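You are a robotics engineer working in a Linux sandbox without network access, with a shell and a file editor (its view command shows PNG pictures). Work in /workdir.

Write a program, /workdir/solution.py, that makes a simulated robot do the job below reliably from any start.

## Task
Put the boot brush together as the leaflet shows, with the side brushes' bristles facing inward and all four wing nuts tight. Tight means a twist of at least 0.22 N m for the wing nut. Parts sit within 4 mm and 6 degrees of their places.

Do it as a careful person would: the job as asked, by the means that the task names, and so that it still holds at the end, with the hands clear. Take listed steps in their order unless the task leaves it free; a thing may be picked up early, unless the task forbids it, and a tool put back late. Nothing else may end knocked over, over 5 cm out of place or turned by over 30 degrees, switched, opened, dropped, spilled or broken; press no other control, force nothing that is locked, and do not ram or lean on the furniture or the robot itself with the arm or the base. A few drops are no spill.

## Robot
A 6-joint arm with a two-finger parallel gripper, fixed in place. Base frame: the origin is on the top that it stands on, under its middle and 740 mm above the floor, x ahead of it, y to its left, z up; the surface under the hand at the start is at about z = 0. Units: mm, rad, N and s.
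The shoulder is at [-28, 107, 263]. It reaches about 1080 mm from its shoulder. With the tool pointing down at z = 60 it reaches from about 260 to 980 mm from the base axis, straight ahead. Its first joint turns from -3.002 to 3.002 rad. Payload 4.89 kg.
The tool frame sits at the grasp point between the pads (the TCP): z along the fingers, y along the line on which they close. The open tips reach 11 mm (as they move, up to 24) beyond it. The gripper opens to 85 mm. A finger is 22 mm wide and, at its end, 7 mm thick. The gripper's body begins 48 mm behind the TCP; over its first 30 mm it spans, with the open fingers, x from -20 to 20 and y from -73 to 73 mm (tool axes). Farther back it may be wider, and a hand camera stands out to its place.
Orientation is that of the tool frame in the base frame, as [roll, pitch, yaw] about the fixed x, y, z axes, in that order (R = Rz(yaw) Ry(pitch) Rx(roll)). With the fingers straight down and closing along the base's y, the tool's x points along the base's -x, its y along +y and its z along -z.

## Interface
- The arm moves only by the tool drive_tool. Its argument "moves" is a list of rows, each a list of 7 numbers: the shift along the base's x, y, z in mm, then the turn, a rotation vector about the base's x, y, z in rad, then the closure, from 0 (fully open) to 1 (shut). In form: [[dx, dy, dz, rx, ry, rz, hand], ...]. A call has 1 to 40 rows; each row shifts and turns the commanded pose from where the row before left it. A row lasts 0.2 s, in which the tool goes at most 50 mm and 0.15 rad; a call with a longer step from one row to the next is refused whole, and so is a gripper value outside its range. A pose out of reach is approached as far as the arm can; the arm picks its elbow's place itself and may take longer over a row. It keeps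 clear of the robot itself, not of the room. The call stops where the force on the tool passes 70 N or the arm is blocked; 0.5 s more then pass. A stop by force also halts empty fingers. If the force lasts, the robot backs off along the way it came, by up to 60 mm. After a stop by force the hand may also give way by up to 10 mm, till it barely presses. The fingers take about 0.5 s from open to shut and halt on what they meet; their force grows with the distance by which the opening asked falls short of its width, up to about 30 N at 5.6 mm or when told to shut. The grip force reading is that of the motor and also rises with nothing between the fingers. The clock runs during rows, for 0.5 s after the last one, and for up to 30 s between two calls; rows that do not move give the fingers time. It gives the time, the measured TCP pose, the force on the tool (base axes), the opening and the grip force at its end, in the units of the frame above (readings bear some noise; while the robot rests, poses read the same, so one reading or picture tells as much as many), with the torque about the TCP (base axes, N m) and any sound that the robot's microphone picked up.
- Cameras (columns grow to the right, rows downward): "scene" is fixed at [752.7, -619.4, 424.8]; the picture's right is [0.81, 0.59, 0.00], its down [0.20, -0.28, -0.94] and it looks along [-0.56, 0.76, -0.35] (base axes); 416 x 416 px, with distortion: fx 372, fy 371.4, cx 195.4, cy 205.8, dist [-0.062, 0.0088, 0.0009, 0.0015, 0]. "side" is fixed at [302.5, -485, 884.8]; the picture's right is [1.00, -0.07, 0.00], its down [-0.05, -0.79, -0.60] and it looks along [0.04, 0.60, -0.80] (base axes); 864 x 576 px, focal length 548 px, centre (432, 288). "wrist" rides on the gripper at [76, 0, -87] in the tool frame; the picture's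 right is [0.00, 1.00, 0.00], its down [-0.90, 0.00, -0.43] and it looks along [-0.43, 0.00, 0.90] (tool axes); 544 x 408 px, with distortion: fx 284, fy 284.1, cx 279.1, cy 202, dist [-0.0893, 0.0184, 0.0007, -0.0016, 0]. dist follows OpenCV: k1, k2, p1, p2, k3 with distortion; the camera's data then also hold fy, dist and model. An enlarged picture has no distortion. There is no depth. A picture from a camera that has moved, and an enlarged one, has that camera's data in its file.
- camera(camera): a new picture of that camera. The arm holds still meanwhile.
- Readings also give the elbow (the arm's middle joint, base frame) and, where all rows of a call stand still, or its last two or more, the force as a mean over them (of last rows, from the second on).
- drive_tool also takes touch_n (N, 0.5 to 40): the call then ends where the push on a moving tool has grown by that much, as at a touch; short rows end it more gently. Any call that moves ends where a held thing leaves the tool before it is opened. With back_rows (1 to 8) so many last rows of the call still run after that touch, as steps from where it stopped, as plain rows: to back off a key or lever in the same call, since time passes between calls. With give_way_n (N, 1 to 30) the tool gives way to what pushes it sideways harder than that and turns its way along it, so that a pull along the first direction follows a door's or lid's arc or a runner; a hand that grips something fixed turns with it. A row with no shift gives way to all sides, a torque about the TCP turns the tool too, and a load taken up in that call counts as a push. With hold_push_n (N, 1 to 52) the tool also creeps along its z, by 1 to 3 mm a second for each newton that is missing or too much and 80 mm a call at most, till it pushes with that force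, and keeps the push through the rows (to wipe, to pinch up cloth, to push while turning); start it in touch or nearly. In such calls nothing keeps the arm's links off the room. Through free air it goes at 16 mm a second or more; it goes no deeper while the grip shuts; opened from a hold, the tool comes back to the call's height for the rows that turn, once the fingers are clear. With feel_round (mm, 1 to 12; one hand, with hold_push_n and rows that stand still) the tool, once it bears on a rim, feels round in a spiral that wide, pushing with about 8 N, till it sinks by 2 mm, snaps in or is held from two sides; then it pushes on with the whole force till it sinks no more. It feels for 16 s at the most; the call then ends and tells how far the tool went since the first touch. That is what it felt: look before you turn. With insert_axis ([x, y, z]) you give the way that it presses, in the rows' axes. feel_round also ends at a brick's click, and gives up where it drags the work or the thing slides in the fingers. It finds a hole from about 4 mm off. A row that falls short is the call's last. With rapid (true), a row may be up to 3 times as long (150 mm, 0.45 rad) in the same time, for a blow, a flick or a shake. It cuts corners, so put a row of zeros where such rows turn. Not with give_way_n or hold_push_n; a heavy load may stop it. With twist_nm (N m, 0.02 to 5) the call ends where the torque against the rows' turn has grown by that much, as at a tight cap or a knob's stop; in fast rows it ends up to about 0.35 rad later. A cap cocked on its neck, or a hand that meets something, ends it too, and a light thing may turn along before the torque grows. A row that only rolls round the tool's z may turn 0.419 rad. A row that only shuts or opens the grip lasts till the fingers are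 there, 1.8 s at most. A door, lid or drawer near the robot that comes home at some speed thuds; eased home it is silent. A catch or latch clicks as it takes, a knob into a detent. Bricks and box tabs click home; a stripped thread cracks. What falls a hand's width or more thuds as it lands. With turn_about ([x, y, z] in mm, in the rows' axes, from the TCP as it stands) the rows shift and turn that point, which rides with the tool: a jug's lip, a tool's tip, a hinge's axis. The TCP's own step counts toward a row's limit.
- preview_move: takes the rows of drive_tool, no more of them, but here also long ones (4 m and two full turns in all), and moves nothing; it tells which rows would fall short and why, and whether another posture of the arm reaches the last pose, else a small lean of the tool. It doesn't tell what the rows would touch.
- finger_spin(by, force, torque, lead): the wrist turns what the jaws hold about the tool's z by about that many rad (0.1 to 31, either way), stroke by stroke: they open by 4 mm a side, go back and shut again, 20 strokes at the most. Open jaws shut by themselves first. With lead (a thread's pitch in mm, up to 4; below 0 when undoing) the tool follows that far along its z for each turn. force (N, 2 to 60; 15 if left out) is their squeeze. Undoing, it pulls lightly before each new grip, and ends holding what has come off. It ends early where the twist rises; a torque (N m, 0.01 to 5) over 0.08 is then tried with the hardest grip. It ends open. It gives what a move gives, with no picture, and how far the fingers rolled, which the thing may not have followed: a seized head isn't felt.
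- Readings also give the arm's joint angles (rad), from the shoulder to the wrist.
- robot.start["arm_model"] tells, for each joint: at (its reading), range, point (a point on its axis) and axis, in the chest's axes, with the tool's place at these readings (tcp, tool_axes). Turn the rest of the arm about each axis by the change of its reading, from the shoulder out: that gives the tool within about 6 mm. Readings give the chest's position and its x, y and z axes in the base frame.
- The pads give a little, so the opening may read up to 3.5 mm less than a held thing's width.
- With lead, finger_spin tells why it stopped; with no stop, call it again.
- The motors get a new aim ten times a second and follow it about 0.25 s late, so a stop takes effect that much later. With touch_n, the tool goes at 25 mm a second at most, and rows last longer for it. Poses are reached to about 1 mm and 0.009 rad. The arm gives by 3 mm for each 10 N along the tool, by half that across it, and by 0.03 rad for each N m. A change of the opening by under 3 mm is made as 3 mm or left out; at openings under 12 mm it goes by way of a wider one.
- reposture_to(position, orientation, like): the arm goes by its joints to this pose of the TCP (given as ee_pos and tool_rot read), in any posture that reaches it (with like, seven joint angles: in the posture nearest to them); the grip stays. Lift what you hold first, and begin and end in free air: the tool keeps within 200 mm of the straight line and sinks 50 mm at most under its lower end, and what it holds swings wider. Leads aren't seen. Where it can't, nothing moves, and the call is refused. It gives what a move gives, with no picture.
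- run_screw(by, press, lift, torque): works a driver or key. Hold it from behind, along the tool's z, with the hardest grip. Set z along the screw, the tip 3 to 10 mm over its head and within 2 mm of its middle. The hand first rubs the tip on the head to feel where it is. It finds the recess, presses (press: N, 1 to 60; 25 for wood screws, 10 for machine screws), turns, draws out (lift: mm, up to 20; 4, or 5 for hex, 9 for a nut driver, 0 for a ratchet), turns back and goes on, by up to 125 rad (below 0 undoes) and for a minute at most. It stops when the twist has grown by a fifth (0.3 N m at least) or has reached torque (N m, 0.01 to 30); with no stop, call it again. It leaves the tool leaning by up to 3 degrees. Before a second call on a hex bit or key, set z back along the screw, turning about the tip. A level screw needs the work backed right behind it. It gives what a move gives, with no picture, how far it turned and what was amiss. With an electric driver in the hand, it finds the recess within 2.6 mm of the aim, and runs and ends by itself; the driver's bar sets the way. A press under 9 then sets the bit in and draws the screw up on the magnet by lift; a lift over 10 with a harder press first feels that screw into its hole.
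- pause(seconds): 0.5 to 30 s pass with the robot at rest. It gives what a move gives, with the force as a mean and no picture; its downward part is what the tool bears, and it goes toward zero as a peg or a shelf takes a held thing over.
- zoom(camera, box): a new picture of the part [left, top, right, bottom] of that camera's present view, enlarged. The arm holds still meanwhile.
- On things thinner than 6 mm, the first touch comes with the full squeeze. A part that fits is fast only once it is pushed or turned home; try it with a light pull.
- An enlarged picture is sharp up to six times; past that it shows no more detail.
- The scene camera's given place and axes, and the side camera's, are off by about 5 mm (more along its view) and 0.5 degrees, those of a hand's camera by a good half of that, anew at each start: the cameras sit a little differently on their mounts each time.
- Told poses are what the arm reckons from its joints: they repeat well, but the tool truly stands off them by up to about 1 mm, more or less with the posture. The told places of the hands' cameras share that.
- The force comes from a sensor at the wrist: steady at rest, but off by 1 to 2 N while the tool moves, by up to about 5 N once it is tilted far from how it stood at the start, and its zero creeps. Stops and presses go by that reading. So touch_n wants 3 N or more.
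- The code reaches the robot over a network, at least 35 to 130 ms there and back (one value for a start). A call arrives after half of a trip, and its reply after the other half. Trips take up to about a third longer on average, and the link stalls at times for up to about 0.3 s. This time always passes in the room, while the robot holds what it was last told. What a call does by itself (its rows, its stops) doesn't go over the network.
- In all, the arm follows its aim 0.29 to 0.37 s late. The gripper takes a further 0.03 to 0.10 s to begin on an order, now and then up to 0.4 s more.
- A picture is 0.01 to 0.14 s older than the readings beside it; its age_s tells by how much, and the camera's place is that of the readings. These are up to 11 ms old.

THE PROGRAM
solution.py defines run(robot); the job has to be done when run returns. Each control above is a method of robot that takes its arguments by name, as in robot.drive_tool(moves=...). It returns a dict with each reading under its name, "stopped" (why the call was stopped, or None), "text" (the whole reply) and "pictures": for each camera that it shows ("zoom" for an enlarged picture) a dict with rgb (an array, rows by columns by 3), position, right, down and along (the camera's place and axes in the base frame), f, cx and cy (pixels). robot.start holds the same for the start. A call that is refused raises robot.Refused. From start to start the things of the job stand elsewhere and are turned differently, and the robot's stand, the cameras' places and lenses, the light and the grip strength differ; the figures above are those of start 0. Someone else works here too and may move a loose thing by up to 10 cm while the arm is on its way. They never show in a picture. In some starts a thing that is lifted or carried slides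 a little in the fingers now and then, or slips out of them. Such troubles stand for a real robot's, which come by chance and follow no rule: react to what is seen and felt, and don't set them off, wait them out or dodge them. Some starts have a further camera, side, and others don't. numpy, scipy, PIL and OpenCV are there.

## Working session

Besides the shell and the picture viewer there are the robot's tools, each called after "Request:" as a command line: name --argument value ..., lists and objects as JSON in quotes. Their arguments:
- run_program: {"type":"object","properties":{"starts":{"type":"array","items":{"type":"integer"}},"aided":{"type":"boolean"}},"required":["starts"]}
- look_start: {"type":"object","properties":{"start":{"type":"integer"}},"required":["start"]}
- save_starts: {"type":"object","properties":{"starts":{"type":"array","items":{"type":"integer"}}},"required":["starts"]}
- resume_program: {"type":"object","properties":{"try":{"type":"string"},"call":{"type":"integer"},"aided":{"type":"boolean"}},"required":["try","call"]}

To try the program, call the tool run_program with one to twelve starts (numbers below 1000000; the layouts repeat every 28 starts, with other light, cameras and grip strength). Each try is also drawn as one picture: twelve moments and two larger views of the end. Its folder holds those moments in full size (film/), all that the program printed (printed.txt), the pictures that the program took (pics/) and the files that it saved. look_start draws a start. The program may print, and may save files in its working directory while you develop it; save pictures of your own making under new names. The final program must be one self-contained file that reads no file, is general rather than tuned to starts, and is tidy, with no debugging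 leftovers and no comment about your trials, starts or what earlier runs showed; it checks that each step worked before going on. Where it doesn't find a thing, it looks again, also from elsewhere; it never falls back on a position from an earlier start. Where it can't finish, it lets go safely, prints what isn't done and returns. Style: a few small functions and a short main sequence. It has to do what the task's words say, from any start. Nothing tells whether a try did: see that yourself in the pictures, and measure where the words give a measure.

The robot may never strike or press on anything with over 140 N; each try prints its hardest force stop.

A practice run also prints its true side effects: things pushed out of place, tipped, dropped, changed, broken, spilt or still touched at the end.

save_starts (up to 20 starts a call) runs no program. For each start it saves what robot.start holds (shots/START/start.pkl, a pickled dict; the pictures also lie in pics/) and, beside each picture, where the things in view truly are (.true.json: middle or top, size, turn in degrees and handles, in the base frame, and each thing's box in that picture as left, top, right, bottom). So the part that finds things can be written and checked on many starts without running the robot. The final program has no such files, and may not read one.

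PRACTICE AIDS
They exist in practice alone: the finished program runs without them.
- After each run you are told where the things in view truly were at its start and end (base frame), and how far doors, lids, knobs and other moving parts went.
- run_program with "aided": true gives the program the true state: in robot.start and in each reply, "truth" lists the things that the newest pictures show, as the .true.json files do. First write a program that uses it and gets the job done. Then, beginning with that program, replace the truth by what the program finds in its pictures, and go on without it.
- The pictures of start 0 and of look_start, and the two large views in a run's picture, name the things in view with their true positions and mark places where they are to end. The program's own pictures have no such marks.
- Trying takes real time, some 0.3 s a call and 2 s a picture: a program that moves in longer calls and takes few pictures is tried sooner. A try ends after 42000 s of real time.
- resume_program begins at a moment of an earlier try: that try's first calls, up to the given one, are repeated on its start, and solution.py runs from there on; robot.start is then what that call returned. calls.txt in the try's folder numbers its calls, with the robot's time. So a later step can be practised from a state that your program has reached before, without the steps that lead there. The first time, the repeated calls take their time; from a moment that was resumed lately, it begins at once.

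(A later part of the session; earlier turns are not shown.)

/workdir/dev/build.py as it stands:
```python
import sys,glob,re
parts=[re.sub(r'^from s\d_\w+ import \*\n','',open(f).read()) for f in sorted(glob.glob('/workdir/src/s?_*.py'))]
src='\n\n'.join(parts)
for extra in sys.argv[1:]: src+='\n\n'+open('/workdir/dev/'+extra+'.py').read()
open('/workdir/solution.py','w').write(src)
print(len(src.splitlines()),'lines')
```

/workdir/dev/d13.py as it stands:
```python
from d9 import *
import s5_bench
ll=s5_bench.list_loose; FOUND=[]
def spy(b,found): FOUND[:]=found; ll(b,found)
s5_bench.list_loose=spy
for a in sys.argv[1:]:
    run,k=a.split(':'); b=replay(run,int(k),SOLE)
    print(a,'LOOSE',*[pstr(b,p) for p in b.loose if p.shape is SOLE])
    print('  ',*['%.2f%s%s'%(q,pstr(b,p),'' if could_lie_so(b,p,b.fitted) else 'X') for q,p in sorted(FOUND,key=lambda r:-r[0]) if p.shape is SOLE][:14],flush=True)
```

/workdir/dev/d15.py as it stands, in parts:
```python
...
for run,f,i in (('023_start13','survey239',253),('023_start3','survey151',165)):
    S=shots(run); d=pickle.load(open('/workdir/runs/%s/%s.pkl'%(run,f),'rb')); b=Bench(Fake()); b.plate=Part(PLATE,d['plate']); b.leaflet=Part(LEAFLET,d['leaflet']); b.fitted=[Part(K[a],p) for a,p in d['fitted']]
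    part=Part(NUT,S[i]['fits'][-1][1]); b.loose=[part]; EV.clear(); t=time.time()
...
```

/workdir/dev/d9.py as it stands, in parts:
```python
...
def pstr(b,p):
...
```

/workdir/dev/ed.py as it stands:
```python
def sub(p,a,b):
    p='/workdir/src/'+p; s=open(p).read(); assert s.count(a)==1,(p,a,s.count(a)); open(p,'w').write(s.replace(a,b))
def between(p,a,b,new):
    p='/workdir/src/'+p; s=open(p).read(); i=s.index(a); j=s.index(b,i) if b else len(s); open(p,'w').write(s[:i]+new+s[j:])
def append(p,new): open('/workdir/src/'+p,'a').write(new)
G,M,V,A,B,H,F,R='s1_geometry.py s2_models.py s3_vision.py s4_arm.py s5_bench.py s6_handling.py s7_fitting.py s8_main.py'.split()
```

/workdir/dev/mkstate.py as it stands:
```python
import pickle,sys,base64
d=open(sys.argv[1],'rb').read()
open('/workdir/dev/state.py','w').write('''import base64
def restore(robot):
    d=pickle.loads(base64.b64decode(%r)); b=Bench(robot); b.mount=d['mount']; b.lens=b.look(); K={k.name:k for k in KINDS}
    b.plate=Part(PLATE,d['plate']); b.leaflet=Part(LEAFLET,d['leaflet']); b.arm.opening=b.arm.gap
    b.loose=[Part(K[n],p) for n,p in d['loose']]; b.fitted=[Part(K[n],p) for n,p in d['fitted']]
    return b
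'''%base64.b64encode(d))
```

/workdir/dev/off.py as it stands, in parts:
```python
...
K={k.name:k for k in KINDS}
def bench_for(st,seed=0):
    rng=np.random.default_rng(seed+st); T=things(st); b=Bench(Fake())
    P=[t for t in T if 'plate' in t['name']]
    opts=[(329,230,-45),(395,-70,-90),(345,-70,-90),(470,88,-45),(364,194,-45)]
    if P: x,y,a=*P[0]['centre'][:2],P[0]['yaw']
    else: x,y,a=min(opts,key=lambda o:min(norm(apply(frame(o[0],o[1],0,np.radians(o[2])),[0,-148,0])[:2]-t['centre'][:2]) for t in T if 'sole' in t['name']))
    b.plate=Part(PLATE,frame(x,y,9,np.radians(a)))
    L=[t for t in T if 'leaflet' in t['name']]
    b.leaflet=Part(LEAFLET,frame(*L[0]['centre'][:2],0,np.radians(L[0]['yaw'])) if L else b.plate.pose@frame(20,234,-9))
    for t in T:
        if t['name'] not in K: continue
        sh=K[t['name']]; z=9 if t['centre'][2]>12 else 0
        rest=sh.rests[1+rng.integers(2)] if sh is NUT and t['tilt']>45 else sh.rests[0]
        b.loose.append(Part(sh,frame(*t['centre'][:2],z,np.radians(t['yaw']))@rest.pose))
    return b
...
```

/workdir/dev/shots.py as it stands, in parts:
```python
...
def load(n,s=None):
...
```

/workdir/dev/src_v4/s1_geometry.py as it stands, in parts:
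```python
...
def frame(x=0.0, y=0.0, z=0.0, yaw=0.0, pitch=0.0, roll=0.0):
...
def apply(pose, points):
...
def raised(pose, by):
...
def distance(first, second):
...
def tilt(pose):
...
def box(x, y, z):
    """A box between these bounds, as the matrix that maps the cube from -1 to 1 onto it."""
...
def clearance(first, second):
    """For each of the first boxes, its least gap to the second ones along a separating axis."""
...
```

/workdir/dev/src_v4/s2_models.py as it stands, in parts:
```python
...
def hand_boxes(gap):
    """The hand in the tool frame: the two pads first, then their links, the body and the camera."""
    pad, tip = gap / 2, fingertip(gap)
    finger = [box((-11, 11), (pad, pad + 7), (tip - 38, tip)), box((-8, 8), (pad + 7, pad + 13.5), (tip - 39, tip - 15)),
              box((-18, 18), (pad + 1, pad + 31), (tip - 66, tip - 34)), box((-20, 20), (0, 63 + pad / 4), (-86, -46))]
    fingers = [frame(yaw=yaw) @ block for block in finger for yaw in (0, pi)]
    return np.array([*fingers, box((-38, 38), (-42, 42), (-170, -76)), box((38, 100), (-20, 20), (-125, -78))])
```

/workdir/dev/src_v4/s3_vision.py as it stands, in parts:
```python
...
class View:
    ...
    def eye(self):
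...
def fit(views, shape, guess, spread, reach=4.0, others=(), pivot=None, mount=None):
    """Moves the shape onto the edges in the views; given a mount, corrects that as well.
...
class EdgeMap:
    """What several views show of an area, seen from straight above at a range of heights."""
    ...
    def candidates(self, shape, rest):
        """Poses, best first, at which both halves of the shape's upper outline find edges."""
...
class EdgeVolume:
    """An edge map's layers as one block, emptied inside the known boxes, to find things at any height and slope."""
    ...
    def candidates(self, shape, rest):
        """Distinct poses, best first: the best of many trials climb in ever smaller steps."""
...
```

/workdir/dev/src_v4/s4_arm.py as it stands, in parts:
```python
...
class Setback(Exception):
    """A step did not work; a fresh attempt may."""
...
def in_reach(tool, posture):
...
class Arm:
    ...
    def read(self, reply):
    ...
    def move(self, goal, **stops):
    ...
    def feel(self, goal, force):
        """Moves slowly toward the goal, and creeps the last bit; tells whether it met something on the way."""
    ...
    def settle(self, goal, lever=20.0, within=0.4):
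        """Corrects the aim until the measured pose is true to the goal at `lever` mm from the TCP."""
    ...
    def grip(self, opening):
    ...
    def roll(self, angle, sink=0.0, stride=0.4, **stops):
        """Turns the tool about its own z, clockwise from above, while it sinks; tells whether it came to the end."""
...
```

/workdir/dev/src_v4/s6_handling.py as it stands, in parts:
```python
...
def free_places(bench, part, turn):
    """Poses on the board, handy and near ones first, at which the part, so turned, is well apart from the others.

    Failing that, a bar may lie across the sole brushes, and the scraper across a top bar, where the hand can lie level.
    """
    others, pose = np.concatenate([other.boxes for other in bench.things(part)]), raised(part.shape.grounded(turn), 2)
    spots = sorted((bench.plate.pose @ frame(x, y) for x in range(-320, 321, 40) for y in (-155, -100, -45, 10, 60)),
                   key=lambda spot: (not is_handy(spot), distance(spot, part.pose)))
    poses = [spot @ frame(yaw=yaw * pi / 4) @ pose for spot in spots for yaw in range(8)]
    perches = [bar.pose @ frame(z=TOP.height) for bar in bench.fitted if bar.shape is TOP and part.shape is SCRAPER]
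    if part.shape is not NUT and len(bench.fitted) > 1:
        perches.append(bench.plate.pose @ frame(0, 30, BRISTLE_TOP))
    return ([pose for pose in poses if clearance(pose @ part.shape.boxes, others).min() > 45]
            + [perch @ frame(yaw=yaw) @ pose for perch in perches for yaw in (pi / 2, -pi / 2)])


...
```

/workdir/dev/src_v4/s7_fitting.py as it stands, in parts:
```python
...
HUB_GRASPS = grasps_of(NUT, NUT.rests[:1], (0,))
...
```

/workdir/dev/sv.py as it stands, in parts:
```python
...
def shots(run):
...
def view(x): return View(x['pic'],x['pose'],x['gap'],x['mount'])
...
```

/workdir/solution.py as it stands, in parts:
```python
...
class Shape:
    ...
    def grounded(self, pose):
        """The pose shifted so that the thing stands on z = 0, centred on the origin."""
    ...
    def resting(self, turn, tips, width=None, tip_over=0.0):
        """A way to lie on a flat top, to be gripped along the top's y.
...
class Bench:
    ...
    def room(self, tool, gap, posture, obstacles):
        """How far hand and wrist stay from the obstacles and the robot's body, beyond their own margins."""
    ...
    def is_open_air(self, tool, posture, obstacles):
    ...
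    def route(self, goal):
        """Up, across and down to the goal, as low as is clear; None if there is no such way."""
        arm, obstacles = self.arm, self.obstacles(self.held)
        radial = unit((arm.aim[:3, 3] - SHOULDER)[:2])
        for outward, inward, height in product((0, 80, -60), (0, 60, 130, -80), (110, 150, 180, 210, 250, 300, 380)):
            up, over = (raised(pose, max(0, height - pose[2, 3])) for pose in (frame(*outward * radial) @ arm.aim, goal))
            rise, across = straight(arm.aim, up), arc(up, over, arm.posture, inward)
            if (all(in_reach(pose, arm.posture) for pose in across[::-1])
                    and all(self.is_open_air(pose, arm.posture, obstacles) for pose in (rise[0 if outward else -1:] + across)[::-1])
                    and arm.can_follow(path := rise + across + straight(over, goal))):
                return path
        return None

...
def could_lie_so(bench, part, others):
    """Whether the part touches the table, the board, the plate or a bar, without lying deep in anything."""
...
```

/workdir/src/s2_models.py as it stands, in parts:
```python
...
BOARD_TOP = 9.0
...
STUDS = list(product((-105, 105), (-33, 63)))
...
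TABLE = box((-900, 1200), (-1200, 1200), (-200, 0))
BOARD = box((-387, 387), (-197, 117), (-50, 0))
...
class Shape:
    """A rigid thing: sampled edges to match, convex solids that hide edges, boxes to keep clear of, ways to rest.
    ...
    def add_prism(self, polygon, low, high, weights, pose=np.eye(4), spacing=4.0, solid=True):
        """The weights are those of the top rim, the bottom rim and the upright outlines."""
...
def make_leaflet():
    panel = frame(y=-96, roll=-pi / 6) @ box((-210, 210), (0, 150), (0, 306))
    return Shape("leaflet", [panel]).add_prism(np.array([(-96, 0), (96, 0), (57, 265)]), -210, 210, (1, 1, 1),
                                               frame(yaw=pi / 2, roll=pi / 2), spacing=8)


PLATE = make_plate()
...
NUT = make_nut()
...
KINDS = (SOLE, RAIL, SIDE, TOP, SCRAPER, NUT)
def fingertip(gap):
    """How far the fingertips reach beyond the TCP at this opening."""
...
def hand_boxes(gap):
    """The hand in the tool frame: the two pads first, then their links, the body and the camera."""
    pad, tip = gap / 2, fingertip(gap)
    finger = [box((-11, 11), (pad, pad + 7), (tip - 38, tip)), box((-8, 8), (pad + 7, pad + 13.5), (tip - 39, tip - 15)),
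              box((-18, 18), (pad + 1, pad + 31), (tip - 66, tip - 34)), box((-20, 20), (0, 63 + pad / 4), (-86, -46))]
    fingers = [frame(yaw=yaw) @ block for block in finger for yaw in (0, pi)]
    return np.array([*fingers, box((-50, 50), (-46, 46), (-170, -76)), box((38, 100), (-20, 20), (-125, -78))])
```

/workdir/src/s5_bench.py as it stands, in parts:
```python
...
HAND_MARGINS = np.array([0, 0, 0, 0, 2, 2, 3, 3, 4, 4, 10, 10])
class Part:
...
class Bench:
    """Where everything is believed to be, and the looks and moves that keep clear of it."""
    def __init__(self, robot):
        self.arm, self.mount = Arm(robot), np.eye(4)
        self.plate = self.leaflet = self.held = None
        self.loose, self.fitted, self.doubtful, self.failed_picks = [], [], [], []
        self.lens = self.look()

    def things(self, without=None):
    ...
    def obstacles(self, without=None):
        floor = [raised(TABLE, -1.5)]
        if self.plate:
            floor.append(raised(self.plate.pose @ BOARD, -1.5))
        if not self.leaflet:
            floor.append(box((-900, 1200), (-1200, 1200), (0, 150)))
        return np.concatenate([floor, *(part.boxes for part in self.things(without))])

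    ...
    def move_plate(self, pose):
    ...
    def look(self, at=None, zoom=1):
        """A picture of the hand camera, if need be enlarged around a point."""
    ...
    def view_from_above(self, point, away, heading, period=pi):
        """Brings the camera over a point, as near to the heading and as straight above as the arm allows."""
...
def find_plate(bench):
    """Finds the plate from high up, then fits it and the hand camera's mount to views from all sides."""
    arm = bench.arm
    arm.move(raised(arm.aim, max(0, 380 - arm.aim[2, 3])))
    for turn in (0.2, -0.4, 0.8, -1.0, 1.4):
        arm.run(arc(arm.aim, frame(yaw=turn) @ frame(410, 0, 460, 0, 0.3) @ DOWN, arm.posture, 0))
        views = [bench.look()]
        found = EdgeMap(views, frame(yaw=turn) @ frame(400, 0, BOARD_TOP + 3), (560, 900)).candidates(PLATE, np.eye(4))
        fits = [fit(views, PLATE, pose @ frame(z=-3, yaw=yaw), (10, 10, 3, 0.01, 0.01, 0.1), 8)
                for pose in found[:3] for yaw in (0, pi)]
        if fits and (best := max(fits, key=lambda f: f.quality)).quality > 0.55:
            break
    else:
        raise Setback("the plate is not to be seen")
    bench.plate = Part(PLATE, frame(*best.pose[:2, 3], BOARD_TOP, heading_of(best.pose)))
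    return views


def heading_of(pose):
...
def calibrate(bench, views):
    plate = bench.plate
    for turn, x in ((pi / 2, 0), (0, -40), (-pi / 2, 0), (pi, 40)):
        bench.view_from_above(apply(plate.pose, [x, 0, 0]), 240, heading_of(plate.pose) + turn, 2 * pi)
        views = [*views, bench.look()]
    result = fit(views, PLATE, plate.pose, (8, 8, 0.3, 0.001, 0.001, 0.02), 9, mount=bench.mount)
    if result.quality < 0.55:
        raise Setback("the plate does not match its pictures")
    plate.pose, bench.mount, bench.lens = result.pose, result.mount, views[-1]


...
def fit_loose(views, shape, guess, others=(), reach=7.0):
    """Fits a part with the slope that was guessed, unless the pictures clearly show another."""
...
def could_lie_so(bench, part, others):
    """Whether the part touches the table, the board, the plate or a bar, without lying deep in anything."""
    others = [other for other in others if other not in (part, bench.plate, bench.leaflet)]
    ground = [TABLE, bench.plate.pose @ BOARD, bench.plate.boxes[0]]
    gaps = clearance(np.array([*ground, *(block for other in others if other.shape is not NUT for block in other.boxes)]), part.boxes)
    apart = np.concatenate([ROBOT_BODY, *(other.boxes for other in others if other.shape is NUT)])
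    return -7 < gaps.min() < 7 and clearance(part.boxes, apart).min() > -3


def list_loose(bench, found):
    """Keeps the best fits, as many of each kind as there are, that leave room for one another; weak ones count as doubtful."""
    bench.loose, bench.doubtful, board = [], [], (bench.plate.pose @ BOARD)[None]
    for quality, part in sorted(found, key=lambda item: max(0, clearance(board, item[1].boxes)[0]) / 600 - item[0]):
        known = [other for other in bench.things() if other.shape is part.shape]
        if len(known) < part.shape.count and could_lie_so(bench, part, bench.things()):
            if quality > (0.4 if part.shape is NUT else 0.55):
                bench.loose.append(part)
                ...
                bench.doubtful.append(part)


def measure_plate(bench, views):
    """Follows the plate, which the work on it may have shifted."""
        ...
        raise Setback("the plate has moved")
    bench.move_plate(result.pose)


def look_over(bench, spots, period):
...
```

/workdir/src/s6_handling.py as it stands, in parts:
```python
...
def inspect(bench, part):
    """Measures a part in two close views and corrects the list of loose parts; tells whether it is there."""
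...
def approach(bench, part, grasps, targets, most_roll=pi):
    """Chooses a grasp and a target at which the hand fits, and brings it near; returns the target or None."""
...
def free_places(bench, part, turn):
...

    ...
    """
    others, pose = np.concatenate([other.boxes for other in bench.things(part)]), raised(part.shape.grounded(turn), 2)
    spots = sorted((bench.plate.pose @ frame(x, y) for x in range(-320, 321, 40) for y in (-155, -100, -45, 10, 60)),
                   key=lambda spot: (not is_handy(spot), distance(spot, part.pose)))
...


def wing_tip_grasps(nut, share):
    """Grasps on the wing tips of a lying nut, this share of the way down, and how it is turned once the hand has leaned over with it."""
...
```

```bash
cd /workdir; python3 - <<'E'
import sys; sys.path.insert(0,'dev')
from ed import *
sub(M,"box((-50, 50), (-46, 46), (-170, -76))","box((-38, 38), (-42, 42), (-170, -76))")
sub(M,'''    panel = frame(y=-96, roll=-pi / 6) @ box((-210, 210), (0, 150), (0, 306))
    return Shape("leaflet", [panel]).add_prism(np.array([(-96, 0), (96, 0), (57, 265)]), -210, 210, (1, 1, 1),
                                               frame(yaw=pi / 2, roll=pi / 2), spacing=8)''','''    panel = frame(y=-96, roll=-pi / 6) @ np.array([box((-210, 210), (-margin, 150), (low, 306)) for margin, low in ((0, 0), (12, 60))])
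    return Shape("leaflet", panel).add_prism(np.array([(-96, 0), (96, 0), (57, 265)]), -210, 210, (1, 1, 1),
                                             frame(yaw=pi / 2, roll=pi / 2), spacing=8)''')
E
python3 dev/build.py; cd dev; python3 off.py 5 | cut -c1-200; cat >> d15.py <<'E'
    for share in (1,.5,0,-.1,-.2):
        for g,w in wing_tip_grasps(part,share)[0]:
            T=part.pose@g; hb=T@hand_boxes(w+6); print('  ',share,[in_reach(T,p) for p in (1,-1)],(clearance(hb,b.obstacles(part))-HAND_MARGINS[:10]).round(0),'pad',apply(inv(b.plate.pose)@T,[0,0,fingertip(w)]).round(1))
E
python3 d15.py
```

```text
1316 lines
5 23s flips 2 FAIL no sole brush can be taken: ['sole(0,-148|0|0)']; wing(-179,-101|-169|89) l0.1>wing(-242,-47|145|0); wing(-347,-76|122|89) l0.2>wing(-322,-47|145|0); wing(-296,-227|-89|89) l0.0>win
023_start13 False [] 8s 0 False
   1 [True, True] [-6. -4.  3.  3. -8. 17.  3.  3. 27. 34.] pad [-14.   38.1  35.2]
   1 [True, True] [-11.  -9.   3.   3.  -8.  19.   5.   5.  31.  37.] pad [-13.7  30.8  33. ]
   1 [np.False_, True] [-7. -5.  3.  3. -7. 15. -2.  3. 19. 31.] pad [-14.   39.1  36.8]
   0.5 [True, True] [-5. -3. 10.  9. -7. 19.  6.  8. 33. 35.] pad [-13.9  38.1  41.6]
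   0.5 [True, True] [-5. -6. 10.  9. -8. 19.  5. 11. 31. 43.] pad [-13.7  30.8  39.4]
   0.5 [np.False_, True] [-4. -3. 10.  9. -7. 19.  5.  4. 26. 32.] pad [-14.   39.1  43.2]
   0 [True, True] [ 1.  0. 12. 16. -7. 19.  7. 14. 36. 36.] pad [-13.9  38.1  48. ]
   0 [True, True] [ 1.  0. 12. 15. -7. 19.  5. 17. 32. 49.] pad [-13.6  30.8  45.9]
   0 [np.False_, True] [ 1.  0. 12. 15. -7. 19.  7. 10. 31. 32.] pad [-13.9  39.1  49.6]
   -0.1 [True, True] [ 2.  2. 12. 17. -7. 19.  8. 16. 36. 37.] pad [-13.9  38.1  49.3]
   -0.1 [True, True] [ 2.  2. 12. 17. -7. 19.  5. 19. 33. 50.] pad [-13.6  30.8  47.1]
   -0.1 [np.False_, True] [ 2.  2. 12. 17. -7. 19.  7. 12. 33. 32.] pad [-13.9  39.1  50.9]
   -0.2 [True, True] [ 4.  3. 12. 18. -7. 19.  8. 17. 36. 39.] pad [-13.9  38.1  50.6]
   -0.2 [True, True] [ 4.  3. 12. 18. -7. 19.  5. 20. 34. 51.] pad [-13.6  30.8  48.4]
   -0.2 [np.False_, True] [ 3.  3. 12. 18. -7. 19.  8. 13. 34. 33.] pad [-13.9  39.1  52.2]
023_start3 False [] 8s 0 False
   1 [True, True] [ -4.  -5.  11.  10.   9.  16.  -4.   1. -26. -32.] pad [128.6 121.4  -4.8]
   1 [True, True] [ -4.  -5.  11.  10.  15.  18.   9.   9. -10. -20.] pad [127.5 114.2  -7. ]
   1 [True, True] [ -3.  -5.  11.  10.   2.  13. -18.   1. -37. -33.] pad [128.8 122.5  -3.2]
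   0.5 [True, True] [  0.  -0.  16.  15.   9.  20.  -5.   1. -24. -32.] pad [128.6 121.4  -0.1]
   0.5 [True, True] [  0.  -0.  15.  15.  15.  23.   9.   9. -10. -15.] pad [127.5 114.2  -2.3]
   0.5 [True, True] [  0.  -0.  15.  15.   2.  18. -17.  -1. -32. -34.] pad [128.8 122.5   1.5]
   0 [True, True] [  5.   5.  20.  20.   9.  25.  -5.   1. -20. -30.] pad [128.7 121.4   4.6]
   0 [True, True] [  5.   5.  20.  20.  15.  27.   9.   9. -10. -13.] pad [127.6 114.2   2.4]
   0 [True, True] [  5.   5.  20.  20.   2.  23. -16.  -1. -28. -35.] pad [128.8 122.5   6.2]
   -0.1 [True, True] [  6.   6.  21.  21.   9.  26.  -5.   1. -19. -29.] pad [128.7 121.4   5.6]
   -0.1 [True, True] [  6.   6.  21.  20.  15.  28.   9.   9. -10. -13.] pad [127.6 114.2   3.4]
   -0.1 [True, True] [  6.   5.  21.  21.   2.  24. -15.  -1. -27. -35.] pad [128.8 122.5   7.1]
   -0.2 [True, True] [  7.   6.  22.  22.   9.  27.  -5.   1. -18. -28.] pad [128.7 121.4   6.5]
   -0.2 [True, True] [  7.   6.  22.  21.  15.  28.   9.   9. -10. -13.] pad [127.6 114.2   4.3]
   -0.2 [True, True] [  7.   6.  22.  21.   2.  25. -15.  -1. -26. -34.] pad [128.8 122.5   8.1]
```

```bash
cd /workdir; cp solution.py /tmp/new.py; cp runs/022_start32/solution.py solution.py; cd dev; python3 off.py 5 | cut -c1-200; cp /tmp/new.py ../solution.py; grep -h "sole" /tmp/a.txt /tmp/b.txt | sed 's/; wing.*//' | cut -c1-220
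```

```text
5 21s flips 2 sole(0,-148|0|0) l0.5>sole(0,30|89|0); wing(-179,-101|-169|89) l0.1>wing(-242,-47|145|0); wing(-347,-76|122|89) l0.2>wing(-322,-47|145|0); wing(-296,-227|-89|89) l0.2>wing(-282,-47|145|0
5 23s flips 3 FAIL no sole brush can be taken: ['sole(0,-148|0|0)']
14 4s flips 2 sole(0,-147|0|0) lean 0.6; sole(-245,-162|0|0) lean 0.6
22 5s flips 3 sole(0,-147|0|0) lean 0.6; sole(-245,-162|0|0) lean 0.6
24 4s flips 1 sole(0,-147|0|0) lean 0.6; sole(-245,-162|0|0) lean 0.6
25 3s flips 2 sole(0,-147|0|0) lean 0.6; sole(-245,-162|0|0) lean 0.6
```

```bash
cd /workdir; python3 - <<'E'
import sys; sys.path.insert(0,'dev')
from ed import *
old=open('/workdir/dev/src_v4/s6_handling.py').read()
open('/workdir/src/s6_handling.py','w').write(old)
sub(H,"    Failing that, a bar may lie across the sole brushes, and the scraper across a top bar, where the hand can lie level.",
"    Failing that, an upright bar may lie across the sole brushes, and the scraper across a top bar, where the hand can lie level.")
sub(H,"    if part.shape is not NUT and len(bench.fitted) > 1:","    if part.shape is not NUT and len(bench.fitted) > 1 and tilt(turn) < 0.1:")
E
python3 dev/build.py; cd dev;  (timeout 560 python3 off.py $(seq 0 13) > /tmp/a.txt & timeout 560 python3 off.py $(seq 14 27) > /tmp/b.txt; wait); cat /tmp/a.txt /tmp/b.txt | wc -l; grep -c FAIL /tmp/a.txt /tmp/b.txt; diff -r src_v4 ../src | grep -v pycache
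```

```text
1315 lines
28
/tmp/a.txt:0
/tmp/b.txt:0
diff -r src_v4/s2_models.py ../src/s2_models.py
113,115c113,115
<     panel = frame(y=-96, roll=-pi / 6) @ box((-210, 210), (0, 150), (0, 306))
<     return Shape("leaflet", [panel]).add_prism(np.array([(-96, 0), (96, 0), (57, 265)]), -210, 210, (1, 1, 1),
<                                                frame(yaw=pi / 2, roll=pi / 2), spacing=8)
---
>     panel = frame(y=-96, roll=-pi / 6) @ np.array([box((-210, 210), (-margin, 150), (low, 306)) for margin, low in ((0, 0), (12, 60))])
>     return Shape("leaflet", panel).add_prism(np.array([(-96, 0), (96, 0), (57, 265)]), -210, 210, (1, 1, 1),
>                                              frame(yaw=pi / 2, roll=pi / 2), spacing=8)
120c120
< SOLE = make_bar("sole brush", 3, (234, 36, 14), 105, [(0, (17, 24), 30), (pi / 2, (22,), None, -0.9), (pi, (26,), None, -0.9)],
---
> SOLE = make_bar("sole brush", 3, (234, 36, 14), 105, [(0, (17, 24), 30), (1.69, (22,), None, -0.9), (pi, (26,), None, -0.9)],
diff -r src_v4/s5_bench.py ../src/s5_bench.py
156,160c156,160
< def with_bristles_seen(views, shape, pose):
<     """Of a pose and its twin, the one that has the bristles where the pictures are black."""
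<     def blackness(pose):
<         points = apply(pose @ shape.boxes[-1], list(product(np.linspace(-0.8, 0.8, 7), repeat=3)))
<         body, votes = [faces(pose @ shape.boxes[0])], [[0.3]]
---
> def with_bristles_seen(views, shape, pose, others):
>     """Of a pose and its twin, the one that could rest so and has the bristles in free space where the pictures are black."""
>     def credit(part):
>         points = apply(part.boxes[-1], list(product(np.linspace(-0.8, 0.8, 7), repeat=3)))
>         body, votes = [faces(part.boxes[0])], [[0.3]]
164,165c164,168
<         return np.concatenate(votes).mean() - (Part(shape, pose).bottom < -6)
<     return max((pose, pose @ shape.twin), key=blackness)
---
>         buried = clearance(part.boxes[-1:], np.concatenate([[TABLE], *(other.boxes for other in others)])).min() < -7
>         return np.concatenate(votes).mean() - buried - 1.5 * tilt(part.pose @ inv(part.rest.pose))
> 
>     pose = pose @ frame(yaw=pi * (pose[2, 1] < -0.5))
>     return max(Part(shape, pose), Part(shape, pose @ shape.twin), key=credit)
174c177
<     return best.quality * min(1, best.sightings / 1.2), Part(shape, with_bristles_seen(views, shape, best.pose))
---
>     return best.quality * min(1, best.sightings / 1.2), with_bristles_seen(views, shape, best.pose, others)
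diff -r src_v4/s6_handling.py ../src/s6_handling.py
134c134
<     Failing that, a bar may lie across the sole brushes, and the scraper across a top bar, where the hand can lie level.
---
>     Failing that, an upright bar may lie across the sole brushes, and the scraper across a top bar, where the hand can lie level.
141c141
<     if part.shape is not NUT and len(bench.fitted) > 1:
---
>     if part.shape is not NUT and len(bench.fitted) > 1 and tilt(turn) < 0.1:
```

```bash
cd /workdir; for s in 32 36 37 42 44 55 78; do echo $s $(tail -1 runs/022_start$s/calls.txt) $(grep FITTED runs/022_start$s/log.txt | tail -1); done; python3 dev/mkstate.py runs/022_start37/state14.pkl; cat > dev/e15.py <<'E'
def experiment(robot):
    b=restore(robot); a=b.arm; STATE['quiet']=1
    for nut in [p for p in b.fitted if p.shape is NUT]:
        b.fitted.remove(nut); b.loose.append(nut); h0=heading_of(nut.pose)
        if not inspect(b,nut) or approach(b,nut,HUB_GRASPS,[nut.pose],3.0) is None: print('no grasp'); continue
        nut.pose=frame(*nut.pose[:2,3],9+109,heading_of(nut.pose)); h0=heading_of(nut.pose)
        a.feel(raised(nut.pose@nut.grasp,2),5); a.settle(nut.pose@nut.grasp,0,.9); g=a.grip(0); M=[a.twist]
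        for k in range(22):
            a.roll(-0.05,stride=0.05); M.append(a.twist)
        a.grip(46); a.move(raised(a.aim,40)); inspect(b,nut)
        print('gap',g,'twist',np.round(M,2).tolist(),'nut turned',round(float(np.degrees((heading_of(nut.pose)-h0+pi/2)%pi-pi/2))))
        b.loose.remove(nut); b.fitted.append(nut)
E
python3 dev/build.py hook state e15
```

```text
32 936 1397.7 s drive_tool 1391.6 FITTED mud scraper bar call 933 real 2147
36 1102 1639.4 s drive_tool 1632.8 FITTED mud scraper bar call 1099 real 2361
37 825 1248.9 s drive_tool 1242.4 FITTED mud scraper bar call 822 real 1890
42 913 1292.8 s drive_tool 1286.6 FITTED mud scraper bar call 910 real 2018
44 1196 1507.3 s drive_tool 1501.0 FITTED mud scraper bar call 1193 real 2213
55 916 1389.4 s drive_tool 1383.3 FITTED mud scraper bar call 913 real 2145
78 1767 2474.8 s drive_tool 2468.6 FITTED mud scraper bar call 1764 real 3511
1409 lines
```

Request:
resume_program --try "runs/022_start37" --call 825 --aided true

```text
start 37: the program ran to its end; ended at 1487 s after 178 calls; force stops 0; side effects: none; picture: runs/025_start37/film.png
truly, at the start (base frame, mm): mud scraper bar middle [456.0, -25.0, 29.0], turned -45.0 degrees; sole brush middle [224.0, 125.0, 28.0], turned -45.0 degrees; sole brush middle [41.0, 288.0, 28.0], turned -45.0 degrees; sole brush middle [374.0, -155.0, 25.0], turned 22.0 degrees; spacer rail middle [228.0, 401.0, 24.0], turned 156.0 degrees; side brush middle [145.0, 455.0, 32.0], turned -41.0 degrees; top bar middle [148.0, 561.0, 15.0], turned 128.0 degrees; spacer rail middle [484.0, 117.0, 24.0], turned -45.0 degrees; side brush middle [541.0, 60.0, 32.0], turned 135.0 degrees; top bar middle [653.0, 57.0, 15.0], turned 114.0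 degrees; wing nut middle [14.0, 417.0, 19.0], turned 45.0 degrees; wing nut middle [53.0, 378.0, 19.0], turned 45.0 degrees; wing nut middle [92.0, 339.0, 19.0], turned 45.0 degrees; wing nut middle [131.0, 322.0, 18.0], turned 31.0 degrees; boot brush leaflet middle [491.0, 392.0, 133.0], turned -45.0 degrees; boot brush plate middle [329.0, 230.0, 67.0], turned -45.0 degrees
truly, at the end (base frame, mm): mud scraper bar middle [278.0, 177.0, 37.0], turned -45.0 degrees; sole brush middle [338.0, 241.0, 36.0], turned 135.0 degrees; sole brush middle [373.0, 274.0, 36.0], turned -45.0 degrees; sole brush middle [305.0, 206.0, 36.0], turned -45.0 degrees; spacer rail middle [265.0, 315.0, 46.0], turned 135.0 degrees; side brush middle [276.0, 303.0, 83.0], turned -45.0 degrees; top bar middle [265.0, 314.0, 112.0], turned 135.0 degrees; spacer rail middle [414.0, 166.0, 46.0], turned -45.0 degrees; side brush middle [403.0, 177.0, 83.0], turned 135.0 degrees; top bar middle [413.0, 165.0, 112.0], turned 135.0 degrees; wing nut middle [379.0, 132.0, 128.0], turned -128.0 degrees; wing nut middle [299.0, 348.0, 128.0], turned -97.0 degrees; wing nut middle [231.0, 280.0, 128.0], turned -104.0 degrees; wing nut middle [447.0, 200.0, 128.0], turned -132.0 degrees; boot brush plate middle [329.0, 230.0, 67.0], turned -45.0 degrees; blue work board middle [300.0, 201.0, 5.0], turned -45.0 degrees
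gap 16.8 twist [-0.02, -0.14, -0.11, -0.07, -0.04, -0.01, 0.05, 0.01, -0.1, -0.26, -0.33, -0.47, -0.26, -0.38, -0.3, -0.27, -0.23, -0.19, -0.13, -0.12, -0.09, -0.07, -0.05] nut turned 36
gap 16.8 twist [-0.06, -0.1, -0.11, -0.09, -0.04, -0.01, 0.05, -0.02, -0.16, -0.26, -0.38, -0.3, -0.25, -0.21, -0.18, -0.13, -0.15, -0.14, -0.13, -0.11, -0.08, -0.07, -0.08] nut turned 37
gap 16.8 twist [-0.08, -0.15, -0.04, -0.08, -0.02, -0.03, 0.01, -0.03, -0.15, -0.24, -0.38, -0.24, -0.21, -0.23, -0.22, -0.15, -0.14, -0.12, -0.09, -0.08, -0.05, -0.04, -0.03] nut turned 37
gap 16.8 twist [0.06, -0.14, -0.12, -0.1, -0.06, -0.03, 0.03, 0.02, -0.12, -0.26, -0.4, -0.41, -0.4, -0.28, -0.33, -0.29, -0.24, -0.21, -0.16, -0.15, -0.13, -0.09, -0.09] nut turned 36
real 483 s, cpu 42 s, sim 1487 s, 18 pictures
```

```bash
cd /workdir; grep -n "plate.pose @ BOARD\|look_over(" src/*.py; python3 - <<'E'
import sys; sys.path.insert(0,'dev')
from ed import *
sub(B,"self.plate = self.leaflet = self.held = None","self.board = self.plate = self.leaflet = self.held = None")
sub(B,"floor.append(raised(self.plate.pose @ BOARD, -1.5))","floor.append(raised(self.board @ BOARD, -1.5))")
sub(B,"    bench.plate = Part(PLATE, frame(*best.pose[:2, 3], BOARD_TOP, heading_of(best.pose)))\n","    bench.board = frame(*best.pose[:2, 3], BOARD_TOP, heading_of(best.pose))\n    bench.plate = Part(PLATE, bench.board)\n")
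sub(B,"    plate.pose, bench.mount, bench.lens = result.pose, result.mount, views[-1]\n","    bench.move_plate(result.pose)\n    bench.board, bench.mount, bench.lens = plate.pose, result.mount, views[-1]\n")
sub(B,"ground = [TABLE, bench.plate.pose @ BOARD,","ground = [TABLE, bench.board @ BOARD,")
sub(B,"(bench.plate.pose @ BOARD)[None]","(bench.board @ BOARD)[None]")
between(B,"def measure_plate","",'''def measure_plate(bench, views, elsewhere=()):
    """Follows the plate, which may have been shifted a little, or moved to one of the poses given."""
    plate, others = bench.plate.pose, [part for part in (bench.held, *bench.fitted) if part]
    guesses = [(plate, 1.5), (plate, 4), (plate, 8), *((pose @ frame(yaw=pi * (pose[:, 0] @ plate[:, 0] < 0)), 4) for pose in elsewhere)]
    result = max((fit(views, PLATE, guess, (shift, shift, 0.2, 0.0005, 0.0005, shift / 300), 1.7 * shift, others)
                  for guess, shift in guesses), key=lambda f: f.quality)
    if result.quality < 0.4:
        raise Setback("the plate has moved")
    bench.move_plate(result.pose)


def look_over(bench, area, spots, period):
    """Views of spots in the area's frame, each given with a distance and a heading."""
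    views = []
    for *spot, away, heading in spots:
        bench.view_from_above(apply(area, spot), away, heading_of(area) + heading, period)
        views.append(bench.look())
    return views


def survey(bench, lost=None, seats=()):
    """Looks over the whole table and lists the loose parts; one of the lost kind may lie anyhow, or be on a seat."""
    spots = ((-290, 90), (-290, -70), (-290, -230), (0, -150), (0, 30), (290, 90), (290, -70), (290, -230), (270, -360))
    views, found = look_over(bench, bench.board, [(x, y, 20, 290, pi / 2) for x, y in spots], pi), []
    measure_plate(bench, views, EdgeMap(views, bench.plate.pose, (480, 400)).candidates(PLATE, np.eye(4))[:2])
    if lost:
        views += look_over(bench, bench.plate.pose, [(x, 1.5 * y - 8, 90, 160, np.sign(-y) * pi / 2) for x, y in STUDS], 2 * pi)
    edge_map = EdgeMap(views, bench.board @ frame(0, -100), (960, 720))
    for shape in KINDS:
        if shape.count > sum(part.shape is shape for part in bench.fitted):
            for rest in shape.rests if shape is NUT else shape.rests[:1]:
                found += [fit_loose(views, shape, guess, bench.fitted)
                          for guess in edge_map.candidates(shape, rest.pose)[:shape.count + 10]]
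    list_loose(bench, found)
    if lost:
        known = np.concatenate([part.boxes for part in bench.things() if part.shape is not lost or part in bench.fitted])
        volume = EdgeVolume(EdgeMap(views, bench.board @ frame(0, -100, -BOARD_TOP), (960, 720), 2.5), known)
        guesses = [raised(bench.plate.pose @ seat, rise) for seat in seats for rise in (0, 6)]
        guesses += [guess for rest in lost.rests for guess in volume.candidates(lost, rest.pose)[:15]]
        list_loose(bench, found + [fit_loose(views, lost, guess, bench.fitted, 4) for guess in guesses])
    return views
''')
sub(H,"spots = sorted((bench.plate.pose @ frame(x, y) for x","spots = sorted((bench.board @ frame(x, y) for x")
E
cd dev; sed -i "s/b.plate=Part(PLATE,d\['plate'\]);/b.plate=Part(PLATE,d['plate']); b.board=d['plate'];/" d9.py d14.py d15.py mkstate.py; sed -i "s/    b.plate=Part(PLATE,frame(x,y,9,np.radians(a)))/&; b.board=b.plate.pose/" off.py
cat > d16.py <<'E'
from d9 import *
rng=np.random.default_rng(1)
for run in sys.argv[1:]:
    S=shots(run); out=[]
    for f in sorted(glob.glob(f'/workdir/runs/{run}/survey*.pkl'),key=lambda f:int(f.split('survey')[1][:-4]))[:5]:
        d=pickle.load(open(f,'rb')); n=int(f.split('survey')[1][:-4]); views=[view(x) for x in S[n:n+9]]
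        for off in (0,90):
            b=Bench.__new__(Bench); b.held=None; b.plate=Part(PLATE,d['plate']); b.fitted=[Part(K[a],p) for a,p in d['fitted']]
            a=rng.random()*7; b.move_plate(d['plate']@frame(off*np.cos(a),off*np.sin(a),0,off/500*rng.normal())); t=time.time()
            try: measure_plate(b,views,EdgeMap(views,b.plate.pose,(480,400)).candidates(PLATE,np.eye(4))[:2]); e='%.1f/%.2f'%(distance(b.plate.pose,d['plate']),np.degrees(heading_of(inv(d['plate'])@b.plate.pose)))
            except Setback: e='FAIL'
            out.append('n%d o%d %s %.0fs'%(len(b.fitted),off,e,time.time()-t))
    print(run,*out,sep='; ',flush=True)
E
(python3 d16.py 022_start78 022_start36 022_start32 > /tmp/a.txt & python3 d16.py 023_start13 023_start10 021_start33 > /tmp/b.txt; wait); cat /tmp/a.txt /tmp/b.txt
```

```text
src/s5_bench.py:43:            floor.append(raised(self.plate.pose @ BOARD, -1.5))
src/s5_bench.py:183:    ground = [TABLE, bench.plate.pose @ BOARD, bench.plate.boxes[0]]
src/s5_bench.py:191:    bench.loose, bench.doubtful, board = [], [], (bench.plate.pose @ BOARD)[None]
src/s5_bench.py:211:def look_over(bench, spots, period):
src/s5_bench.py:223:    views, found = look_over(bench, [(x, y, 20, 290, pi / 2) for x, y in spots], pi), []
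src/s5_bench.py:225:        views += look_over(bench, [(x, 1.5 * y - 8, 90, 160, np.sign(-y) * pi / 2) for x, y in STUDS], 2 * pi)
022_start78; n0 o0 0.1/0.00 5s; n0 o90 0.1/0.00 4s; n3 o0 0.1/0.05 4s; n3 o90 0.2/0.08 4s; n6 o0 0.4/0.13 4s; n6 o90 0.5/0.13 4s; n8 o0 0.1/0.02 5s; n8 o90 0.2/-0.02 5s; n11 o0 0.4/0.04 5s; n11 o90 0.3/0.04 5s
022_start36; n0 o0 0.0/0.01 4s; n0 o90 0.0/0.01 4s; n8 o0 0.2/0.07 5s; n8 o90 0.2/0.04 5s; n9 o0 0.3/0.06 5s; n9 o90 FAIL 5s
022_start32; n0 o0 0.0/0.00 4s; n0 o90 0.0/0.00 4s; n12 o0 0.4/0.03 5s; n12 o90 0.3/0.04 5s
023_start13; n0 o0 0.0/-0.00 4s; n0 o90 0.0/-0.00 4s; n2 o0 0.1/-0.04 4s; n2 o90 0.1/-0.02 5s; n2 o0 0.2/-0.04 4s; n2 o90 0.2/-0.07 4s; n2 o0 0.2/-0.05 5s; n2 o90 0.1/-0.05 4s; n3 o0 0.1/-0.04 5s; n3 o90 0.1/-0.06 5s
023_start10; n0 o0 0.0/-0.01 4s; n0 o90 0.0/-0.00 4s; n5 o0 0.1/0.11 4s; n5 o90 0.1/0.09 4s; n6 o0 0.1/0.15 5s; n6 o90 0.2/0.17 5s
021_start33; n0 o0 0.0/0.01 5s; n0 o90 0.0/0.01 5s; n2 o0 0.2/0.23 5s; n2 o90 0.2/0.23 5s; n6 o0 0.3/0.13 5s; n6 o90 0.3/0.15 5s; n9 o0 0.2/0.16 5s; n9 o90 0.2/0.23 5s; n9 o0 0.2/0.05 5s; n9 o90 0.1/0.16 4s
```

```bash
cd /workdir; python3 dev/build.py; python3 - <<'E'
import ast,re,builtins
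s=open('solution.py').read(); t=ast.parse(s)
defs=[n.name for n in ast.walk(t) if isinstance(n,(ast.FunctionDef,ast.ClassDef))]+[x.id for n in t.body if isinstance(n,ast.Assign) for tg in n.targets for x in ast.walk(tg) if isinstance(x,ast.Name)]+[a.asname or a.name for n in t.body if isinstance(n,(ast.Import,ast.ImportFrom)) for a in n.names]
print('unused:',[d for d in defs if len(re.findall(r'\b'+d+r'\b',s))<2])
print('longest functions:',sorted(((n.end_lineno-n.lineno+1,n.name) for n in ast.walk(t) if isinstance(n,ast.FunctionDef)),reverse=True)[:5])
print('long lines:',[(i+1,len(l)) for i,l in enumerate(s.splitlines()) if len(l)>130])
print([l for l in s.splitlines() if re.search(r'open\(|pickle|truth|print\(|#',l)])
E
cd dev; (timeout 500 python3 off.py 0 1 2 3 4 5 6 > /tmp/a.txt & timeout 500 python3 off.py 14 15 16 17 22 27 > /tmp/b.txt; wait); cat /tmp/a.txt /tmp/b.txt | wc -l; grep -c FAIL /tmp/a.txt /tmp/b.txt
```

```text
1317 lines
unused: []
longest functions: [(36, 'fit'), (29, 'approach'), (27, 'match_edges'), (25, 'candidates'), (22, 'start_thread')]
long lines: [(206, 135), (670, 132), (789, 134), (809, 137), (856, 135), (860, 138), (1018, 135), (1262, 138)]
['# ---------------------------------------------------------------- geometry', '# ---------------------------------------------------------------- models of the parts and the hand', '# ---------------------------------------------------------------- vision', '# ---------------------------------------------------------------- the arm', '# ---------------------------------------------------------------- knowing the bench and moving over it', '# ---------------------------------------------------------------- picking up and putting down', '# ----------------------------------------------------------------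 putting the parts on', '# ---------------------------------------------------------------- the job', '            print(f"Setback: {trouble}")', '    print(f"Not done; still to be fitted: {\', \'.join(missing)}." if missing else "The boot brush is assembled.")']
13
/tmp/a.txt:0
/tmp/b.txt:0
```

```bash
cd /workdir; python3 - <<'E'
import sys; sys.path.insert(0,'dev')
from ed import *
sub(M,"    panel = frame(y=-96, roll=-pi / 6) @ np.array([box((-210, 210), (-margin, 150), (low, 306)) for margin, low in ((0, 0), (12, 60))])\n",
"    panel = frame(y=-96, roll=-pi / 6) @ [box((-210, 210), (0, 150), (0, 306)), box((-210, 210), (-12, 150), (60, 306))]\n")
sub(B,'''    guesses = [(plate, 1.5), (plate, 4), (plate, 8), *((pose @ frame(yaw=pi * (pose[:, 0] @ plate[:, 0] < 0)), 4) for pose in elsewhere)]
''','''    guesses = [(plate, shift) for shift in (1.5, 4, 8)]
    guesses += [(pose @ frame(yaw=pi * (pose[:, 0] @ plate[:, 0] < 0)), 4) for pose in elsewhere]
''')
E
python3 dev/build.py; awk 'length>130{print FILENAME":"FNR": "$0}' src/*.py
```

```text
1318 lines
src/s5_bench.py:67:                     and all(self.is_open_air(pose, arm.posture, obstacles) for pose in (rise[0 if outward else -1:] + across)[::-1])
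src/s5_bench.py:186:     gaps = clearance(np.array([*ground, *(block for other in others if other.shape is not NUT for block in other.boxes)]), part.boxes)
src/s6_handling.py:9:     leaning = [NUT.grounded(frame(roll=roll) @ frame(yaw=spin)) for roll, spin in product(np.arange(1, 6) / 2, np.arange(-3, 4) * 0.4)]
src/s6_handling.py:13:         quality, best = max((item for item in found if could_lie_so(bench, item[1], others)), key=lambda item: item[0], default=(0, part))
src/s6_handling.py:171:         slanted = [shape.resting(frame(roll=roll) @ turn, (0.5 * height, 0.68 * height)) for roll in (-slant, slant) for turn in turns]
src/s8_main.py:23:         if in_reach(tool, arm.posture) and bench.room(tool, part.width + 5, arm.posture, obstacles) > 0 and bench.route(raised(tool, 45)):
```

```bash
cd /workdir; python3 - <<'E'
import sys; sys.path.insert(0,'dev')
from ed import *
sub(B,'''            if (all(in_reach(pose, arm.posture) for pose in across[::-1])
                    and all(self.is_open_air(pose, arm.posture, obstacles) for pose in (rise[0 if outward else -1:] + across)[::-1])
''','''            exposed = rise[0 if outward else -1:] + across
            if (all(in_reach(pose, arm.posture) for pose in across[::-1])
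                    and all(self.is_open_air(pose, arm.posture, obstacles) for pose in exposed[::-1])
''')
sub(B,'''    gaps = clearance(np.array([*ground, *(block for other in others if other.shape is not NUT for block in other.boxes)]), part.boxes)
''','''    gaps = clearance(np.concatenate([ground, *(other.boxes for other in others if other.shape is not NUT)]), part.boxes)
''')
sub(H,'''    leaning = [NUT.grounded(frame(roll=roll) @ frame(yaw=spin)) for roll, spin in product(np.arange(1, 6) / 2, np.arange(-3, 4) * 0.4)]
''','''    leaning = [NUT.grounded(frame(roll=roll / 2) @ frame(yaw=0.4 * spin)) for roll in range(1, 6) for spin in range(-3, 4)]
''')
sub(H,'''        quality, best = max((item for item in found if could_lie_so(bench, item[1], others)), key=lambda item: item[0], default=(0, part))
''','''        possible = (item for item in found if could_lie_so(bench, item[1], others))
        quality, best = max(possible, key=lambda item: item[0], default=(0, part))
''')
sub(H,'''        slanted = [shape.resting(frame(roll=roll) @ turn, (0.5 * height, 0.68 * height)) for roll in (-slant, slant) for turn in turns]
''','''        slanted = [shape.resting(frame(roll=roll) @ turn, (0.5 * height, 0.68 * height))
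                   for roll, turn in product((-slant, slant), turns)]
''')
sub(R,'''        if in_reach(tool, arm.posture) and bench.room(tool, part.width + 5, arm.posture, obstacles) > 0 and bench.route(raised(tool, 45)):
''','''        if (in_reach(tool, arm.posture) and bench.room(tool, part.width + 5, arm.posture, obstacles) > 0
                and bench.route(raised(tool, 45))):
''')
E
python3 dev/build.py; cd dev; python3 off.py 5 14 | cut -c1-150; python3 d14.py 019_start17; python3 d13.py 023_start0:1 | head -1; cd ..; cp solution.py dev/final_a.py; rm -rf dev/src_v5; cp -r src dev/src_v5; md5sum solution.py
```

```text
1322 lines
5 21s flips 2 sole(0,-148|0|0) l0.5>sole(0,30|89|0); wing(-179,-101|-169|89) l0.1>wing(-242,-47|145|0); wing(-347,-76|122|89) l0.2>wing(-322,-47|145|0
14 4s flips 2 sole(0,-147|0|0) lean 0.6; sole(-245,-162|0|0) lean 0.6; wing(-235,-111|-109|89) l0.2>wing(-242,-47|145|0); wing(-395,-83|97|89) l0.3>wi
019_start17; 41 q0.76 so(30,-153,2|97) eNone
023_start0:1 LOOSE so(302,-220,-10|3) so(-7,56,8|94)
da5fd9cc01c421d800de7bf213eaa8fe  solution.py
```

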